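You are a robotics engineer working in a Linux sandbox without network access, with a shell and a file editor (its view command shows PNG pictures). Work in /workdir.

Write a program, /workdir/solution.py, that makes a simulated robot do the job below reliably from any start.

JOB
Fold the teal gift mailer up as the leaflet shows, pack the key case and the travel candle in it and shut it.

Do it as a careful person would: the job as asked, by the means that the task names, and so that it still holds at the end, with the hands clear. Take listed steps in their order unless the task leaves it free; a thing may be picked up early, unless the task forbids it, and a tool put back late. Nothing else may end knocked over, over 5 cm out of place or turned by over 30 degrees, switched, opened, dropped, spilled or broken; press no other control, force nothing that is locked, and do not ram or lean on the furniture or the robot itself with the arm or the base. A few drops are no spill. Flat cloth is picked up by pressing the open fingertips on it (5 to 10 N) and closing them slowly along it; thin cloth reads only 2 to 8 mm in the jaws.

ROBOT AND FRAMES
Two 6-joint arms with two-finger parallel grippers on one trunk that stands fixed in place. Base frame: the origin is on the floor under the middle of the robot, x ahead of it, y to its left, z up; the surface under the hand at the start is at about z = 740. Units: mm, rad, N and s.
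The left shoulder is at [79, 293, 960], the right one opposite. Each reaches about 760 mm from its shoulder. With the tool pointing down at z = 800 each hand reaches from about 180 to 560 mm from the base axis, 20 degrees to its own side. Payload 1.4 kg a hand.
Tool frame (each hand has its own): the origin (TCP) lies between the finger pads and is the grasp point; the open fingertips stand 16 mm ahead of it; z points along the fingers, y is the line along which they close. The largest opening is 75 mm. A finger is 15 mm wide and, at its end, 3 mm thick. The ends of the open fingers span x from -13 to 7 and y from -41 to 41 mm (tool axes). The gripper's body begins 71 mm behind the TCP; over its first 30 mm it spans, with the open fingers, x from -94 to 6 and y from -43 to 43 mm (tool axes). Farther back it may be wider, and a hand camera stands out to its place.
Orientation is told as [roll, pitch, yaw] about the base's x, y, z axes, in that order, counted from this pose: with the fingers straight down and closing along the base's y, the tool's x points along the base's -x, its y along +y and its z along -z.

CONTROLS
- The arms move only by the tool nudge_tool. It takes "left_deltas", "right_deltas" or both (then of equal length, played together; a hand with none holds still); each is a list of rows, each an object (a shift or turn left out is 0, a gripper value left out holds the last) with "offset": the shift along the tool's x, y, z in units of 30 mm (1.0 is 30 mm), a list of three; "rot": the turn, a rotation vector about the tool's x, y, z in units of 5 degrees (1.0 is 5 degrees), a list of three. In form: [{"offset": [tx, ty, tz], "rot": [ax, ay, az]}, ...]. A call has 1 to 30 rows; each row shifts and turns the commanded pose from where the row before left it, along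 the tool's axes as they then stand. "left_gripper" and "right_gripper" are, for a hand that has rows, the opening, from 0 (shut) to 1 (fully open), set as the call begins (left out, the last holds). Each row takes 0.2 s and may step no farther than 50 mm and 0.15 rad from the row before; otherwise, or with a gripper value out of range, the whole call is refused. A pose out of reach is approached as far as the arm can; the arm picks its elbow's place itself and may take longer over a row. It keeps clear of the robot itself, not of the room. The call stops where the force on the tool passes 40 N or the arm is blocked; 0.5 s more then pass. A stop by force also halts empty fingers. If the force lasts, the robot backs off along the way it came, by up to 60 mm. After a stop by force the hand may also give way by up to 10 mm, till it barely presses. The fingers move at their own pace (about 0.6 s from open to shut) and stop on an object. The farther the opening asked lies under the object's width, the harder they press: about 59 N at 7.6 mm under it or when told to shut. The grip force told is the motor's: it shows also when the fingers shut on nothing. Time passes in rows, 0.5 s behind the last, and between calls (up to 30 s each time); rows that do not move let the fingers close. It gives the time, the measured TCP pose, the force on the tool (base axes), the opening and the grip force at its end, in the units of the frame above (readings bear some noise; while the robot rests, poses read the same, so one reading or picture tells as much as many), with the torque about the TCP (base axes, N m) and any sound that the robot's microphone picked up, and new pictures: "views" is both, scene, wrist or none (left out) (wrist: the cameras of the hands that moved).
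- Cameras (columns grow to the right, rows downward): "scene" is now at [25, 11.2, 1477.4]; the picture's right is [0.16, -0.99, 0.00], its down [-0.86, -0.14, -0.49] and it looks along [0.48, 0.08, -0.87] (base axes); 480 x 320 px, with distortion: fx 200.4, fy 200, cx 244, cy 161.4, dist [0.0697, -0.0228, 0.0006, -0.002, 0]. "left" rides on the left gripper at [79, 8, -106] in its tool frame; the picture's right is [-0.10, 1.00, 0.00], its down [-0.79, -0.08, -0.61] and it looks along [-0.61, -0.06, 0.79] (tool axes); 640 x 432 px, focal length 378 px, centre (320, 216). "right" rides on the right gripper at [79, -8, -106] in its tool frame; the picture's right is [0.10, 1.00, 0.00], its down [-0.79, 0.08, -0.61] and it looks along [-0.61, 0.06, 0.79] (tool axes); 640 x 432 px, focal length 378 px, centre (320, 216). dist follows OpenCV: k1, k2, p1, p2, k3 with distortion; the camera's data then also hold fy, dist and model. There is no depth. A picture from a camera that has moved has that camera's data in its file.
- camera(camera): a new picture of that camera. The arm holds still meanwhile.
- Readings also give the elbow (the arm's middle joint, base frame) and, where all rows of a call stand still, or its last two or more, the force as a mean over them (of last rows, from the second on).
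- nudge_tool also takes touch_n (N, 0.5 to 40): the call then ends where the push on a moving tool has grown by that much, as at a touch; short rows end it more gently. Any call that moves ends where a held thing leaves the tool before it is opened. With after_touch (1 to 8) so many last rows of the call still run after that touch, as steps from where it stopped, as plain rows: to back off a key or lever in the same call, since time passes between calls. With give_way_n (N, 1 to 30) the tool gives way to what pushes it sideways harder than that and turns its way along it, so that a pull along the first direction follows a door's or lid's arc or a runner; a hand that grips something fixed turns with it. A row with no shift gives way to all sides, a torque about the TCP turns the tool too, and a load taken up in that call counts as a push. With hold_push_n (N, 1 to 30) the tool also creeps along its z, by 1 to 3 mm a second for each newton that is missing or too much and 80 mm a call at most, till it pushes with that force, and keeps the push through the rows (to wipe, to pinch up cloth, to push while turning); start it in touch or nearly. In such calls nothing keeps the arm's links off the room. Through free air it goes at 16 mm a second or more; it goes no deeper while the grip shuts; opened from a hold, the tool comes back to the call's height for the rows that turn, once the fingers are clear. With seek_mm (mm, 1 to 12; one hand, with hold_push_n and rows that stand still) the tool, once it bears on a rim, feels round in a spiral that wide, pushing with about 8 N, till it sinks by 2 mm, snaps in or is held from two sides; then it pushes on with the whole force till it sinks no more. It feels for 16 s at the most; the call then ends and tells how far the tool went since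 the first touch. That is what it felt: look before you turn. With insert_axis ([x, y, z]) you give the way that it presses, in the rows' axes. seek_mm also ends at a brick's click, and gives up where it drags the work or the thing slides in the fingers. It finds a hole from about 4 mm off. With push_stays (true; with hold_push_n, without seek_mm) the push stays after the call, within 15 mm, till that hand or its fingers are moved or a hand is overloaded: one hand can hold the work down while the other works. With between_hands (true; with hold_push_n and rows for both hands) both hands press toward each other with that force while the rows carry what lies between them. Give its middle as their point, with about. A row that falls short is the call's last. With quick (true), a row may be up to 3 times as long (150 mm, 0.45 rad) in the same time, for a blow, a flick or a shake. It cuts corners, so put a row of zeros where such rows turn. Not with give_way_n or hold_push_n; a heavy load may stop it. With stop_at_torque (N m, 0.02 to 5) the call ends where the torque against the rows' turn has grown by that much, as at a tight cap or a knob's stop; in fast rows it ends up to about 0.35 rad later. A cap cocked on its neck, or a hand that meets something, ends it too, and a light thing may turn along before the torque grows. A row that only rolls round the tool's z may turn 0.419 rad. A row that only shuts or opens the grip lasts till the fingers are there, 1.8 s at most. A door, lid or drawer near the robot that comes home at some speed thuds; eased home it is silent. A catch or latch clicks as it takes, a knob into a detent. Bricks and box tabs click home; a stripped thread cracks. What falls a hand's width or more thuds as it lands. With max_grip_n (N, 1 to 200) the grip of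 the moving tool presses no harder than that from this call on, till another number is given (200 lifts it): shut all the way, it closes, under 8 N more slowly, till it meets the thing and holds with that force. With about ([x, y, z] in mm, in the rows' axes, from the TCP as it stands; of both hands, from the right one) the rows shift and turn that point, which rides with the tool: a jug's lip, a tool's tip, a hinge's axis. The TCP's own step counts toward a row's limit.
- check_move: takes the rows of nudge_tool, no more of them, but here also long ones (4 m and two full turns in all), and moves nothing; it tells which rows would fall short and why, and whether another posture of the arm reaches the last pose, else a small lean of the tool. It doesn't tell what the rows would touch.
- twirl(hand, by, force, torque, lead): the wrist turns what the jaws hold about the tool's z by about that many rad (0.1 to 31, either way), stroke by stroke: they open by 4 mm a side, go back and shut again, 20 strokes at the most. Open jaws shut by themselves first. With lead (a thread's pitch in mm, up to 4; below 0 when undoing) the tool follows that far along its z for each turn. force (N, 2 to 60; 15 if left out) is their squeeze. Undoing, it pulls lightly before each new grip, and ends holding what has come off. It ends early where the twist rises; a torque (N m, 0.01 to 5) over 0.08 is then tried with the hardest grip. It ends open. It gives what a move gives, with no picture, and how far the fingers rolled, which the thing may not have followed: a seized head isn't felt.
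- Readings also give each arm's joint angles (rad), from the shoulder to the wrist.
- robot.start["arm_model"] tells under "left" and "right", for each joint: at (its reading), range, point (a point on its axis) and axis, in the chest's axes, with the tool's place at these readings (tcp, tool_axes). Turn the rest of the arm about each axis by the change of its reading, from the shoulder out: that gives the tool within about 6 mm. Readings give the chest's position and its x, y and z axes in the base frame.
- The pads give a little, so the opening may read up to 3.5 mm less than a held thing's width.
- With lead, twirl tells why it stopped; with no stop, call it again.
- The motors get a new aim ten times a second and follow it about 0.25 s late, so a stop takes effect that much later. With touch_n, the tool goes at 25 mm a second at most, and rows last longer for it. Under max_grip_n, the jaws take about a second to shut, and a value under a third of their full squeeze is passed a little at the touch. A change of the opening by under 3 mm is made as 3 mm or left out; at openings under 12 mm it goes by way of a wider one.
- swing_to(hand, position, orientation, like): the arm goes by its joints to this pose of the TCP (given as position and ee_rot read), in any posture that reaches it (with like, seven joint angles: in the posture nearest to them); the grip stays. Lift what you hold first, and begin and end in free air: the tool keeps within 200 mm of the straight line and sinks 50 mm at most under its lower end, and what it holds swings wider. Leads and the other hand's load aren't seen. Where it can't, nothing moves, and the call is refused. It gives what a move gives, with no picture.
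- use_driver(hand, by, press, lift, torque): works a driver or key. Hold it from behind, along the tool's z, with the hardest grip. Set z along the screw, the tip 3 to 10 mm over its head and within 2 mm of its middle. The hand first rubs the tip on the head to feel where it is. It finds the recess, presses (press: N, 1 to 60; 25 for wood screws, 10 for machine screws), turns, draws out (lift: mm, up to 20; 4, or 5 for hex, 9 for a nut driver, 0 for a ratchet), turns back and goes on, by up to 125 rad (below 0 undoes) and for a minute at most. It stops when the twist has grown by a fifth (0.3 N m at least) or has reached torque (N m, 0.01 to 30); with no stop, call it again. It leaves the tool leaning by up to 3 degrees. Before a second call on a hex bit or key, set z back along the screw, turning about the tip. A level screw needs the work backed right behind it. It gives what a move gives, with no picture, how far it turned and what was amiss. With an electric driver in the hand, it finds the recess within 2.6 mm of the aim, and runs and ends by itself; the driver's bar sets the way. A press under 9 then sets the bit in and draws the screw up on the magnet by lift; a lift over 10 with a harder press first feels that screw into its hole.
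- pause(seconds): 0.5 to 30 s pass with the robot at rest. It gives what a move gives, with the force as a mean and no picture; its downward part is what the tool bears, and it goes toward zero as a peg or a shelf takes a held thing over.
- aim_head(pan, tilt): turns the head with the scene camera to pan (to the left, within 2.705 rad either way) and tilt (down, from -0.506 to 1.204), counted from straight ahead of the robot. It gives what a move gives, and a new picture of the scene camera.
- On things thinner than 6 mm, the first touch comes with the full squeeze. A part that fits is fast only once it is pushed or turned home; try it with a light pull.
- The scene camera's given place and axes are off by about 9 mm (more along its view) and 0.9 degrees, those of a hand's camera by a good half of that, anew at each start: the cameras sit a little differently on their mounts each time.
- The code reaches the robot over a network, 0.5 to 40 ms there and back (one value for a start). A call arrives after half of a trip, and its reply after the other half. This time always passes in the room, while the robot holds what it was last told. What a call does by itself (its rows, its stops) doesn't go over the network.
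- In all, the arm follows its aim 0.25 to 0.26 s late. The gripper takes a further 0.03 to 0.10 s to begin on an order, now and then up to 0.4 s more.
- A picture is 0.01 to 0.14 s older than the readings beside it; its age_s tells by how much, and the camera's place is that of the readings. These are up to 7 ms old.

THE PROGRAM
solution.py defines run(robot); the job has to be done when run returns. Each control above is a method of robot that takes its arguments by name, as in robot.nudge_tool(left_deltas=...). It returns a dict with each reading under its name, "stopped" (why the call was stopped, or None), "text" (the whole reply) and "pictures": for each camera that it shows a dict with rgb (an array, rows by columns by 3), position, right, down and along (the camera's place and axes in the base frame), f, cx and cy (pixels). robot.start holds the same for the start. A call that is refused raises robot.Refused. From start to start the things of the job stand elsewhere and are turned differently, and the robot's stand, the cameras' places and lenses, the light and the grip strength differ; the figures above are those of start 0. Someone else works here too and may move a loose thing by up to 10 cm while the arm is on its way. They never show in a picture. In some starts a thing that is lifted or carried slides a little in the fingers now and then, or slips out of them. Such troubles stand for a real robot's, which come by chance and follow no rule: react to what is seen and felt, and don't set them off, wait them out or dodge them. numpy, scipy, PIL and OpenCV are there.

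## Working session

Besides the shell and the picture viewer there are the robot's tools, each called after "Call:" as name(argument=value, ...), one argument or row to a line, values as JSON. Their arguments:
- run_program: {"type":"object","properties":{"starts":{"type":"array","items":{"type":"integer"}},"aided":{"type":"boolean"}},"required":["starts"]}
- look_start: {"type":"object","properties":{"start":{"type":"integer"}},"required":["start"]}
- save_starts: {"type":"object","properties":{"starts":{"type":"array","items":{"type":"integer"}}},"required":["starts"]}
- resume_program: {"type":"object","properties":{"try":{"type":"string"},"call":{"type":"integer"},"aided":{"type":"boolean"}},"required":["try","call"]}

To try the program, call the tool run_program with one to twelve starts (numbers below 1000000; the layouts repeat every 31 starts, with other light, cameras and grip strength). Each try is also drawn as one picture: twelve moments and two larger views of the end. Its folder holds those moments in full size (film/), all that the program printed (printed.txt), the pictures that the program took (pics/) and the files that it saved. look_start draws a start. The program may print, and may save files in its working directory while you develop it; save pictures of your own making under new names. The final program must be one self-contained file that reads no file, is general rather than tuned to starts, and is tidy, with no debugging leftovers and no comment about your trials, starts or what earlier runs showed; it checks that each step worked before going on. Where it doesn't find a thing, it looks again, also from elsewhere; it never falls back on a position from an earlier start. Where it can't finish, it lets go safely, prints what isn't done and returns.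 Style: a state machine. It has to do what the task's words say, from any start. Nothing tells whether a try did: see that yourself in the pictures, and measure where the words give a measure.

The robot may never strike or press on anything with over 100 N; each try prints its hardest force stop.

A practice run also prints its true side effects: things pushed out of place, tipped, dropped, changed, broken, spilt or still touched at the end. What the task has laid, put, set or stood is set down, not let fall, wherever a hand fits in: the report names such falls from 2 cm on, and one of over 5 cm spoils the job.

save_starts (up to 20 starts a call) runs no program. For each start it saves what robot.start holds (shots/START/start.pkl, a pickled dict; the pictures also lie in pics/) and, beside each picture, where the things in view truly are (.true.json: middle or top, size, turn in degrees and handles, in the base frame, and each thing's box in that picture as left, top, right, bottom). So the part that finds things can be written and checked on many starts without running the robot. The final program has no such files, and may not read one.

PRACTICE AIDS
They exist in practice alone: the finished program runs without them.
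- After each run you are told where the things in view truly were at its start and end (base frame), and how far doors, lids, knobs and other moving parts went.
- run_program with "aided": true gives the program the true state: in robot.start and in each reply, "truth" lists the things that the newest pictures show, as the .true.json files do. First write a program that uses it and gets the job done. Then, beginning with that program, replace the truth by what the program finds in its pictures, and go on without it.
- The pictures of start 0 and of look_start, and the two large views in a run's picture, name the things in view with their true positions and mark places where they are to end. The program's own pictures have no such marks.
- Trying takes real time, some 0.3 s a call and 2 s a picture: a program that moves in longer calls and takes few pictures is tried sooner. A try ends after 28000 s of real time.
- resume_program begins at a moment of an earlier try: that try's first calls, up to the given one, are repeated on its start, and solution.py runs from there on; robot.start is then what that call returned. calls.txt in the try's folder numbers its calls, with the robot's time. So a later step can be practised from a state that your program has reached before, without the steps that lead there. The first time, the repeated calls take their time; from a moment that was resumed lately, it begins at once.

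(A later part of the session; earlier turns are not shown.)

Call:
run_program(
  starts=[1,14,20,30],
  aided=true,
)

```text
start 1: the program ran to its end; ended at 374 s after 184 calls; force stops 0; side effects: none; picture: runs/070_start1/film.png
truly, at the start (base frame, mm): teal gift mailer middle [414.0, -82.0, 741.0], turned 76.0 degrees; key case middle [224.0, 152.0, 748.0], turned -25.0 degrees; teal gift mailer inside top [410.0, -81.0, 743.0], turned 76.0 degrees; travel candle middle [228.0, -239.0, 749.0], turned -43.0 degrees; teal gift mailer right lid wing middle [282.0, 52.0, 741.0], turned to 0.0 degrees (shut 90.0, open 0.0); teal gift mailer right back ear middle [363.0, 41.0, 741.0], turned to 0.0 degrees (shut 90.0, open 0.0); teal gift mailer left inner wall middle [369.0, -260.0, 741.0], turned to -0.0 degrees (shut 90.0, open 0.0); teal gift mailer left wall top middle [377.0, -229.0, 741.0], turned to -0.0 degrees (shut 90.0, open 0.0); teal gift mailer left back ear middle [310.0, -167.0, 741.0], turned to 0.0 degrees (shut 90.0, open 0.0); teal gift mailer left outer wall middle [385.0, -197.0, 741.0], turned to -0.0 degrees (shut 90.0, open 0.0); teal gift mailer right wall top middle [451.0, 64.0, 741.0], turned to -0.0 degrees (shut 90.0, open 0.0); teal gift mailer right outer wall middle [443.0, 32.0, 741.0], turned to -0.0 degrees (shut 90.0, open 0.0); teal gift mailer right inner wall middle [458.0, 95.0, 741.0], turned to -0.0 degrees (shut 90.0, open 0.0); teal gift mailer left lid wing middle [234.0, -139.0, 741.0], turned to 0.0 degrees (shut 90.0, open 0.0); teal gift mailer lid middle [258.0, -43.0, 741.0], turned to -0.0 degrees (shut 90.0, open 0.0); teal gift mailer back wall middle [335.0, -63.0, 741.0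], turned to -0.0 degrees (shut 90.0, open 0.0)
truly, at the end (base frame, mm): teal gift mailer middle [422.0, 1.0, 741.0], turned -91.0 degrees; key case middle [396.0, 372.0, 748.0], turned 0.0 degrees; teal gift mailer inside top [426.0, 1.0, 743.0], turned -91.0 degrees; travel candle middle [385.0, -391.0, 749.0], turned -102.0 degrees; teal gift mailer right inner wall middle [420.0, -165.0, 796.0], turned to 1.4 degrees (shut 90.0, open 0.0); teal gift mailer right wall top middle [421.0, -139.0, 777.0], turned to 1.3 degrees (shut 90.0, open 0.0); teal gift mailer left inner wall middle [425.0, 184.0, 742.0], turned to -0.0 degrees (shut 90.0, open 0.0); teal gift mailer left wall top middle [424.0, 152.0, 742.0], turned to -0.2 degrees (shut 90.0, open 0.0); teal gift mailer right outer wall middle [421.0, -112.0, 758.0], turned to 34.1 degrees (shut 90.0, open 0.0); teal gift mailer left front ear middle [389.0, 86.0, 773.0], turned to 89.0 degrees (shut 90.0, open 0.0); teal gift mailer right front ear middle [387.0, -84.0, 773.0], turned to 89.8 degrees (shut 90.0, open 0.0); teal gift mailer left outer wall middle [424.0, 119.0, 742.0], turned to 0.5 degrees (shut 90.0, open 0.0); teal gift mailer right lid wing middle [507.0, -99.0, 845.0], turned to 0.2 degrees (shut 90.0, open 0.0); teal gift mailer left lid wing middle [509.0, 98.0, 845.0], turned to 0.0 degrees (shut 90.0, open 0.0); teal gift mailer left back ear middle [463.0, 88.0, 775.0], turned to 81.9 degrees (shut 90.0, open 0.0); teal gift mailer right back ear middle [461.0, -87.0, 775.0], turned to 85.2 degrees (shut 90.0, open 0.0)
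truly, parts that move: teal gift mailer right lid wing turns from 90 (shut) to 0 (open) degrees: 0 at the start, 0 to 0.3 on the way, 0.2 at the end; teal gift mailer right back ear turns from 90 (shut) to 0 (open) degrees: 0 at the start, -4.2 to 146.4 on the way, 85.2 at the end; teal gift mailer left inner wall turns from 90 (shut) to 0 (open) degrees: -0 at the start, -0 to -0 on the way, -0 at the end; teal gift mailer left wall top turns from 90 (shut) to 0 (open) degrees: -0 at the start, -0.2 to -0 on the way, -0.2 at the end; teal gift mailer left back ear turns from 90 (shut) to 0 (open) degrees: 0 at the start, -1.1 to 141.1 on the way, 81.9 at the end; teal gift mailer left outer wall turns from 90 (shut) to 0 (open) degrees: -0 at the start, -0 to 0.7 on the way, 0.5 at the end; teal gift mailer right wall top turns from 90 (shut) to 0 (open) degrees: -0 at the start, -0.1 to 7.3 on the way, 1.3 at the end; teal gift mailer right outer wall turns from 90 (shut) to 0 (open) degrees: -0 at the start, -0 to 76.1 on the way, 34.1 at the end
FAIL right_wall 184 the left hand does not reach [514.  80. 845.]
right_wall

start 14: the program ran to its end; ended at 332 s after 141 calls; force stops 0; side effects: none; picture: runs/070_start14/film.png
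truly, at the start (base frame, mm): teal gift mailer middle [461.0, 108.0, 741.0], turned -147.0 degrees; key case middle [483.0, 328.0, 748.0], turned 23.0 degrees; teal gift mailer inside top [463.0, 105.0, 743.0], turned -147.0 degrees; travel candle middle [394.0, -219.0, 749.0], turned -4.0 degrees; teal gift mailer right inner wall middle [308.0, 7.0, 741.0], turned to -0.0 degrees (shut 90.0, open 0.0); teal gift mailer right wall top middle [335.0, 25.0, 741.0], turned to -0.0 degrees (shut 90.0, open 0.0); teal gift mailer right back ear middle [415.0, -18.0, 741.0], turned to 0.0 degrees (shut 90.0, open 0.0); teal gift mailer right outer wall middle [362.0, 43.0, 741.0], turned to -0.0 degrees (shut 90.0, open 0.0); teal gift mailer right lid wing middle [467.0, -80.0, 741.0], turned to 0.0 degrees (shut 90.0, open 0.0); teal gift mailer right front ear middle [328.0, 115.0, 741.0], turned to -0.0 degrees (shut 90.0, open 0.0); teal gift mailer back wall middle [506.0, 40.0, 741.0], turned to -0.0 degrees (shut 90.0, open 0.0); teal gift mailer lid middle [549.0, -26.0, 741.0], turned to -0.0 degrees (shut 90.0, open 0.0); teal gift mailer tuck flap middle [591.0, -89.0, 741.0], turned to -0.0 degrees (shut 90.0, open 0.0); teal gift mailer front wall middle [417.0, 175.0, 741.0], turned to 0.0 degrees (shut 90.0, open 0.0); teal gift mailer left back ear middle [595.0, 101.0, 741.0], turned to 0.0 degrees (shut 90.0, open 0.0); teal gift mailer left lid wing middle [632.0, 28.0, 741.0], turned to 0.0 degrees (shut 90.0, open 0.0)
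truly, at the end (base frame, mm): teal gift mailer middle [425.0, -3.0, 741.0], turned -91.0 degrees; key case middle [483.0, 328.0, 748.0], turned 23.0 degrees; teal gift mailer inside top [429.0, -3.0, 743.0], turned -91.0 degrees; travel candle middle [385.0, -386.0, 749.0], turned -4.0 degrees; teal gift mailer right inner wall middle [423.0, -168.0, 796.0], turned to 1.4 degrees (shut 90.0, open 0.0); teal gift mailer right wall top middle [424.0, -143.0, 777.0], turned to 1.4 degrees (shut 90.0, open 0.0); teal gift mailer left inner wall middle [427.0, 180.0, 742.0], turned to 0.0 degrees (shut 90.0, open 0.0); teal gift mailer left wall top middle [427.0, 148.0, 742.0], turned to -0.0 degrees (shut 90.0, open 0.0); teal gift mailer right outer wall middle [424.0, -115.0, 758.0], turned to 34.2 degrees (shut 90.0, open 0.0); teal gift mailer left front ear middle [392.0, 85.0, 773.0], turned to 85.2 degrees (shut 90.0, open 0.0); teal gift mailer right front ear middle [390.0, -88.0, 773.0], turned to 88.6 degrees (shut 90.0, open 0.0); teal gift mailer left outer wall middle [427.0, 115.0, 742.0], turned to 0.0 degrees (shut 90.0, open 0.0); teal gift mailer left lid wing middle [513.0, 95.0, 845.0], turned to 0.0 degrees (shut 90.0, open 0.0); teal gift mailer right lid wing middle [510.0, -102.0, 845.0], turned to 0.3 degrees (shut 90.0, open 0.0); teal gift mailer left back ear middle [466.0, 84.0, 775.0], turned to 85.0 degrees (shut 90.0, open 0.0); teal gift mailer right back ear middle [464.0, -90.0, 775.0], turned to 83.5 degrees (shut 90.0, open 0.0)
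truly, parts that move: teal gift mailer right inner wall turns from 90 (shut) to 0 (open) degrees: -0 at the start, -0 to 6.5 on the way, 1.4 at the end; teal gift mailer right wall top turns from 90 (shut) to 0 (open) degrees: -0 at the start, -0 to 7.4 on the way, 1.4 at the end; teal gift mailer right back ear turns from 90 (shut) to 0 (open) degrees: 0 at the start, -4.5 to 143.7 on the way, 83.5 at the end; teal gift mailer right outer wall turns from 90 (shut) to 0 (open) degrees: -0 at the start, -0 to 76.2 on the way, 34.2 at the end; teal gift mailer right lid wing turns from 90 (shut) to 0 (open) degrees: 0 at the start, 0 to 0.3 on the way, 0.3 at the end; teal gift mailer right front ear turns from 90 (shut) to 0 (open) degrees: -0 at the start, -7.2 to 152.1 on the way, 88.6 at the end; teal gift mailer back wall turns from 90 (shut) to 0 (open) degrees: -0 at the start, -0 to 137.8 on the way, 71 at the end; teal gift mailer lid turns from 90 (shut) to 0 (open) degrees: -0 at the start, -0 to 13.9 on the way, 0.9 at the end
FAIL right_wall 141 the left hand does not reach [511.  82. 845.]
right_wall

start 20: the program ran to its end; ended at 346 s after 142 calls; force stops 0; side effects: none; picture: runs/070_start20/film.png
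truly, at the start (base frame, mm): teal gift mailer middle [420.0, -180.0, 741.0], turned -25.0 degrees; key case middle [422.0, 357.0, 748.0], turned -34.0 degrees; teal gift mailer inside top [421.0, -176.0, 743.0], turned -25.0 degrees; travel candle middle [521.0, -372.0, 749.0], turned -1.0 degrees; teal gift mailer front wall middle [386.0, -253.0, 741.0], turned to 0.0 degrees (shut 90.0, open 0.0); teal gift mailer right front ear middle [483.0, -297.0, 741.0], turned to -0.0 degrees (shut 90.0, open 0.0); teal gift mailer left front ear middle [289.0, -206.0, 741.0], turned to -0.0 degrees (shut 90.0, open 0.0)
truly, at the end (base frame, mm): teal gift mailer middle [415.0, -3.0, 741.0], turned -91.0 degrees; key case middle [422.0, 357.0, 748.0], turned -34.0 degrees; teal gift mailer inside top [419.0, -3.0, 743.0], turned -91.0 degrees; travel candle middle [494.0, -418.0, 749.0], turned 1.0 degrees; teal gift mailer right inner wall middle [413.0, -167.0, 797.0], turned to 1.4 degrees (shut 90.0, open 0.0); teal gift mailer right wall top middle [413.0, -142.0, 777.0], turned to 1.4 degrees (shut 90.0, open 0.0); teal gift mailer left inner wall middle [417.0, 180.0, 742.0], turned to 0.0 degrees (shut 90.0, open 0.0); teal gift mailer left wall top middle [417.0, 148.0, 742.0], turned to 0.2 degrees (shut 90.0, open 0.0); teal gift mailer left front ear middle [382.0, 83.0, 773.0], turned to 90.5 degrees (shut 90.0, open 0.0); teal gift mailer right outer wall middle [414.0, -115.0, 758.0], turned to 34.9 degrees (shut 90.0, open 0.0); teal gift mailer right front ear middle [380.0, -87.0, 773.0], turned to 88.8 degrees (shut 90.0, open 0.0); teal gift mailer left outer wall middle [416.0, 115.0, 742.0], turned to 0.0 degrees (shut 90.0, open 0.0); teal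 gift mailer left lid wing middle [503.0, 95.0, 845.0], turned to 0.0 degrees (shut 90.0, open 0.0); teal gift mailer right lid wing middle [500.0, -102.0, 845.0], turned to 0.3 degrees (shut 90.0, open 0.0); teal gift mailer left back ear middle [456.0, 84.0, 775.0], turned to 84.6 degrees (shut 90.0, open 0.0); teal gift mailer right back ear middle [453.0, -91.0, 775.0], turned to 83.3 degrees (shut 90.0, open 0.0)
truly, parts that move: teal gift mailer front wall turns from 90 (shut) to 0 (open) degrees: 0 at the start, 0 to 139.9 on the way, 80.6 at the end; teal gift mailer right front ear turns from 90 (shut) to 0 (open) degrees: -0 at the start, -10.5 to 152.3 on the way, 88.8 at the end; teal gift mailer left front ear turns from 90 (shut) to 0 (open) degrees: -0 at the start, -10.5 to 155.4 on the way, 90.5 at the end; teal gift mailer right outer wall turns from 90 (shut) to 0 (open) degrees: -0 at the start, -0.1 to 77.2 on the way, 34.9 at the end; teal gift mailer left outer wall turns from 90 (shut) to 0 (open) degrees: -0 at the start, -0 to 0.2 on the way, 0 at the end; teal gift mailer right wall top turns from 90 (shut) to 0 (open) degrees: -0 at the start, -0 to 7.5 on the way, 1.4 at the end; teal gift mailer right inner wall turns from 90 (shut) to 0 (open) degrees: -0 at the start, -0 to 6.6 on the way, 1.4 at the end; teal gift mailer left wall top turns from 90 (shut) to 0 (open) degrees: -0 at the start, -0 to 0.2 on the way, 0.2 at the end
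FAIL clear_table 30 the fingers have come down on the travel candle
FAIL right_wall 142 the left hand does not reach [514.  80. 844.]
right_wall

start 30: the program ran to its end; ended at 344 s after 145 calls; force stops 0; side effects: none; picture: runs/070_start30/film.png
truly, at the start (base frame, mm): teal gift mailer middle [298.0, 89.0, 741.0], turned -82.0 degrees; key case middle [438.0, 314.0, 748.0], turned -31.0 degrees; teal gift mailer inside top [302.0, 89.0, 743.0], turned -82.0 degrees; travel candle middle [312.0, -157.0, 749.0], turned -17.0 degrees; teal gift mailer right wall top middle [319.0, -61.0, 741.0], turned to -0.0 degrees (shut 90.0, open 0.0); teal gift mailer right front ear middle [234.0, -29.0, 741.0], turned to -0.0 degrees (shut 90.0, open 0.0); teal gift mailer right outer wall middle [315.0, -28.0, 741.0], turned to -0.0 degrees (shut 90.0, open 0.0); teal gift mailer right inner wall middle [324.0, -92.0, 741.0], turned to -0.0 degrees (shut 90.0, open 0.0); teal gift mailer right back ear middle [392.0, -6.0, 741.0], turned to 0.0 degrees (shut 90.0, open 0.0); teal gift mailer front wall middle [218.0, 77.0, 741.0], turned to 0.0 degrees (shut 90.0, open 0.0); teal gift mailer back wall middle [378.0, 100.0, 741.0], turned to -0.0 degrees (shut 90.0, open 0.0); teal gift mailer right lid wing middle [471.0, 14.0, 741.0], turned to 0.0 degrees (shut 90.0, open 0.0); teal gift mailer lid middle [457.0, 111.0, 741.0], turned to -0.0 degrees (shut 90.0, open 0.0); teal gift mailer left front ear middle [204.0, 184.0, 741.0], turned to -0.0 degrees (shut 90.0, open 0.0); teal gift mailer left outer wall middle [281.0, 205.0, 741.0], turned to -0.0 degrees (shut 90.0, open 0.0); teal gift mailer left back ear middle [361.0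, 206.0, 741.0], turned to 0.0 degrees (shut 90.0, open 0.0)
truly, at the end (base frame, mm): teal gift mailer middle [434.0, -2.0, 741.0], turned -90.0 degrees; key case middle [438.0, 314.0, 748.0], turned -31.0 degrees; teal gift mailer inside top [438.0, -2.0, 743.0], turned -90.0 degrees; travel candle middle [397.0, -390.0, 749.0], turned -47.0 degrees; teal gift mailer right inner wall middle [433.0, -167.0, 797.0], turned to 1.4 degrees (shut 90.0, open 0.0); teal gift mailer right wall top middle [433.0, -142.0, 777.0], turned to 1.4 degrees (shut 90.0, open 0.0); teal gift mailer left inner wall middle [435.0, 180.0, 742.0], turned to 0.0 degrees (shut 90.0, open 0.0); teal gift mailer left wall top middle [434.0, 149.0, 742.0], turned to -0.0 degrees (shut 90.0, open 0.0); teal gift mailer right outer wall middle [433.0, -115.0, 758.0], turned to 34.7 degrees (shut 90.0, open 0.0); teal gift mailer left front ear middle [400.0, 84.0, 773.0], turned to 87.1 degrees (shut 90.0, open 0.0); teal gift mailer right front ear middle [399.0, -88.0, 773.0], turned to 88.8 degrees (shut 90.0, open 0.0); teal gift mailer left outer wall middle [434.0, 116.0, 742.0], turned to 0.3 degrees (shut 90.0, open 0.0); teal gift mailer left lid wing middle [521.0, 96.0, 845.0], turned to 0.0 degrees (shut 90.0, open 0.0); teal gift mailer right lid wing middle [520.0, -101.0, 845.0], turned to 0.2 degrees (shut 90.0, open 0.0); teal gift mailer left back ear middle [474.0, 86.0, 775.0], turned to 81.7 degrees (shut 90.0, open 0.0); teal gift mailer right back ear middle [473.0, -90.0, 775.0], turned to 83.2 degrees (shut 90.0, open 0.0)
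truly, parts that move: teal gift mailer right wall top turns from 90 (shut) to 0 (open) degrees: -0 at the start, -0.3 to 7.4 on the way, 1.4 at the end; teal gift mailer right front ear turns from 90 (shut) to 0 (open) degrees: -0 at the start, -4.8 to 152.4 on the way, 88.8 at the end; teal gift mailer right outer wall turns from 90 (shut) to 0 (open) degrees: -0 at the start, -0 to 77.1 on the way, 34.7 at the end; teal gift mailer right inner wall turns from 90 (shut) to 0 (open) degrees: -0 at the start, -0 to 6.6 on the way, 1.4 at the end; teal gift mailer right back ear turns from 90 (shut) to 0 (open) degrees: 0 at the start, -4.8 to 143.2 on the way, 83.2 at the end; teal gift mailer front wall turns from 90 (shut) to 0 (open) degrees: 0 at the start, 0 to 137.1 on the way, 79.5 at the end; teal gift mailer back wall turns from 90 (shut) to 0 (open) degrees: -0 at the start, -0 to 137.9 on the way, 71 at the end; teal gift mailer right lid wing turns from 90 (shut) to 0 (open) degrees: 0 at the start, 0 to 0.2 on the way, 0.2 at the end
FAIL right_wall 145 the left hand does not reach [515.  79. 844.]
right_wall
```

```bash
cd /workdir; wc -l dev/*.py; ls runs | tail -8
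```

```text
   67 dev/dbg.py
   88 dev/dry.py
   20 dev/lay.py
  296 dev/lib_arm.py
  162 dev/lib_fit.py
  195 dev/lib_geom.py
  413 dev/lib_job.py
  267 dev/lib_open.py
  164 dev/lib_run.py
  168 dev/lib_see.py
   16 dev/show.py
   12 dev/x.py
   10 dev/zoom.py
 1878 total
068_start23
069_start1
069_start19
069_start5
070_start1
070_start14
070_start20
070_start30
```

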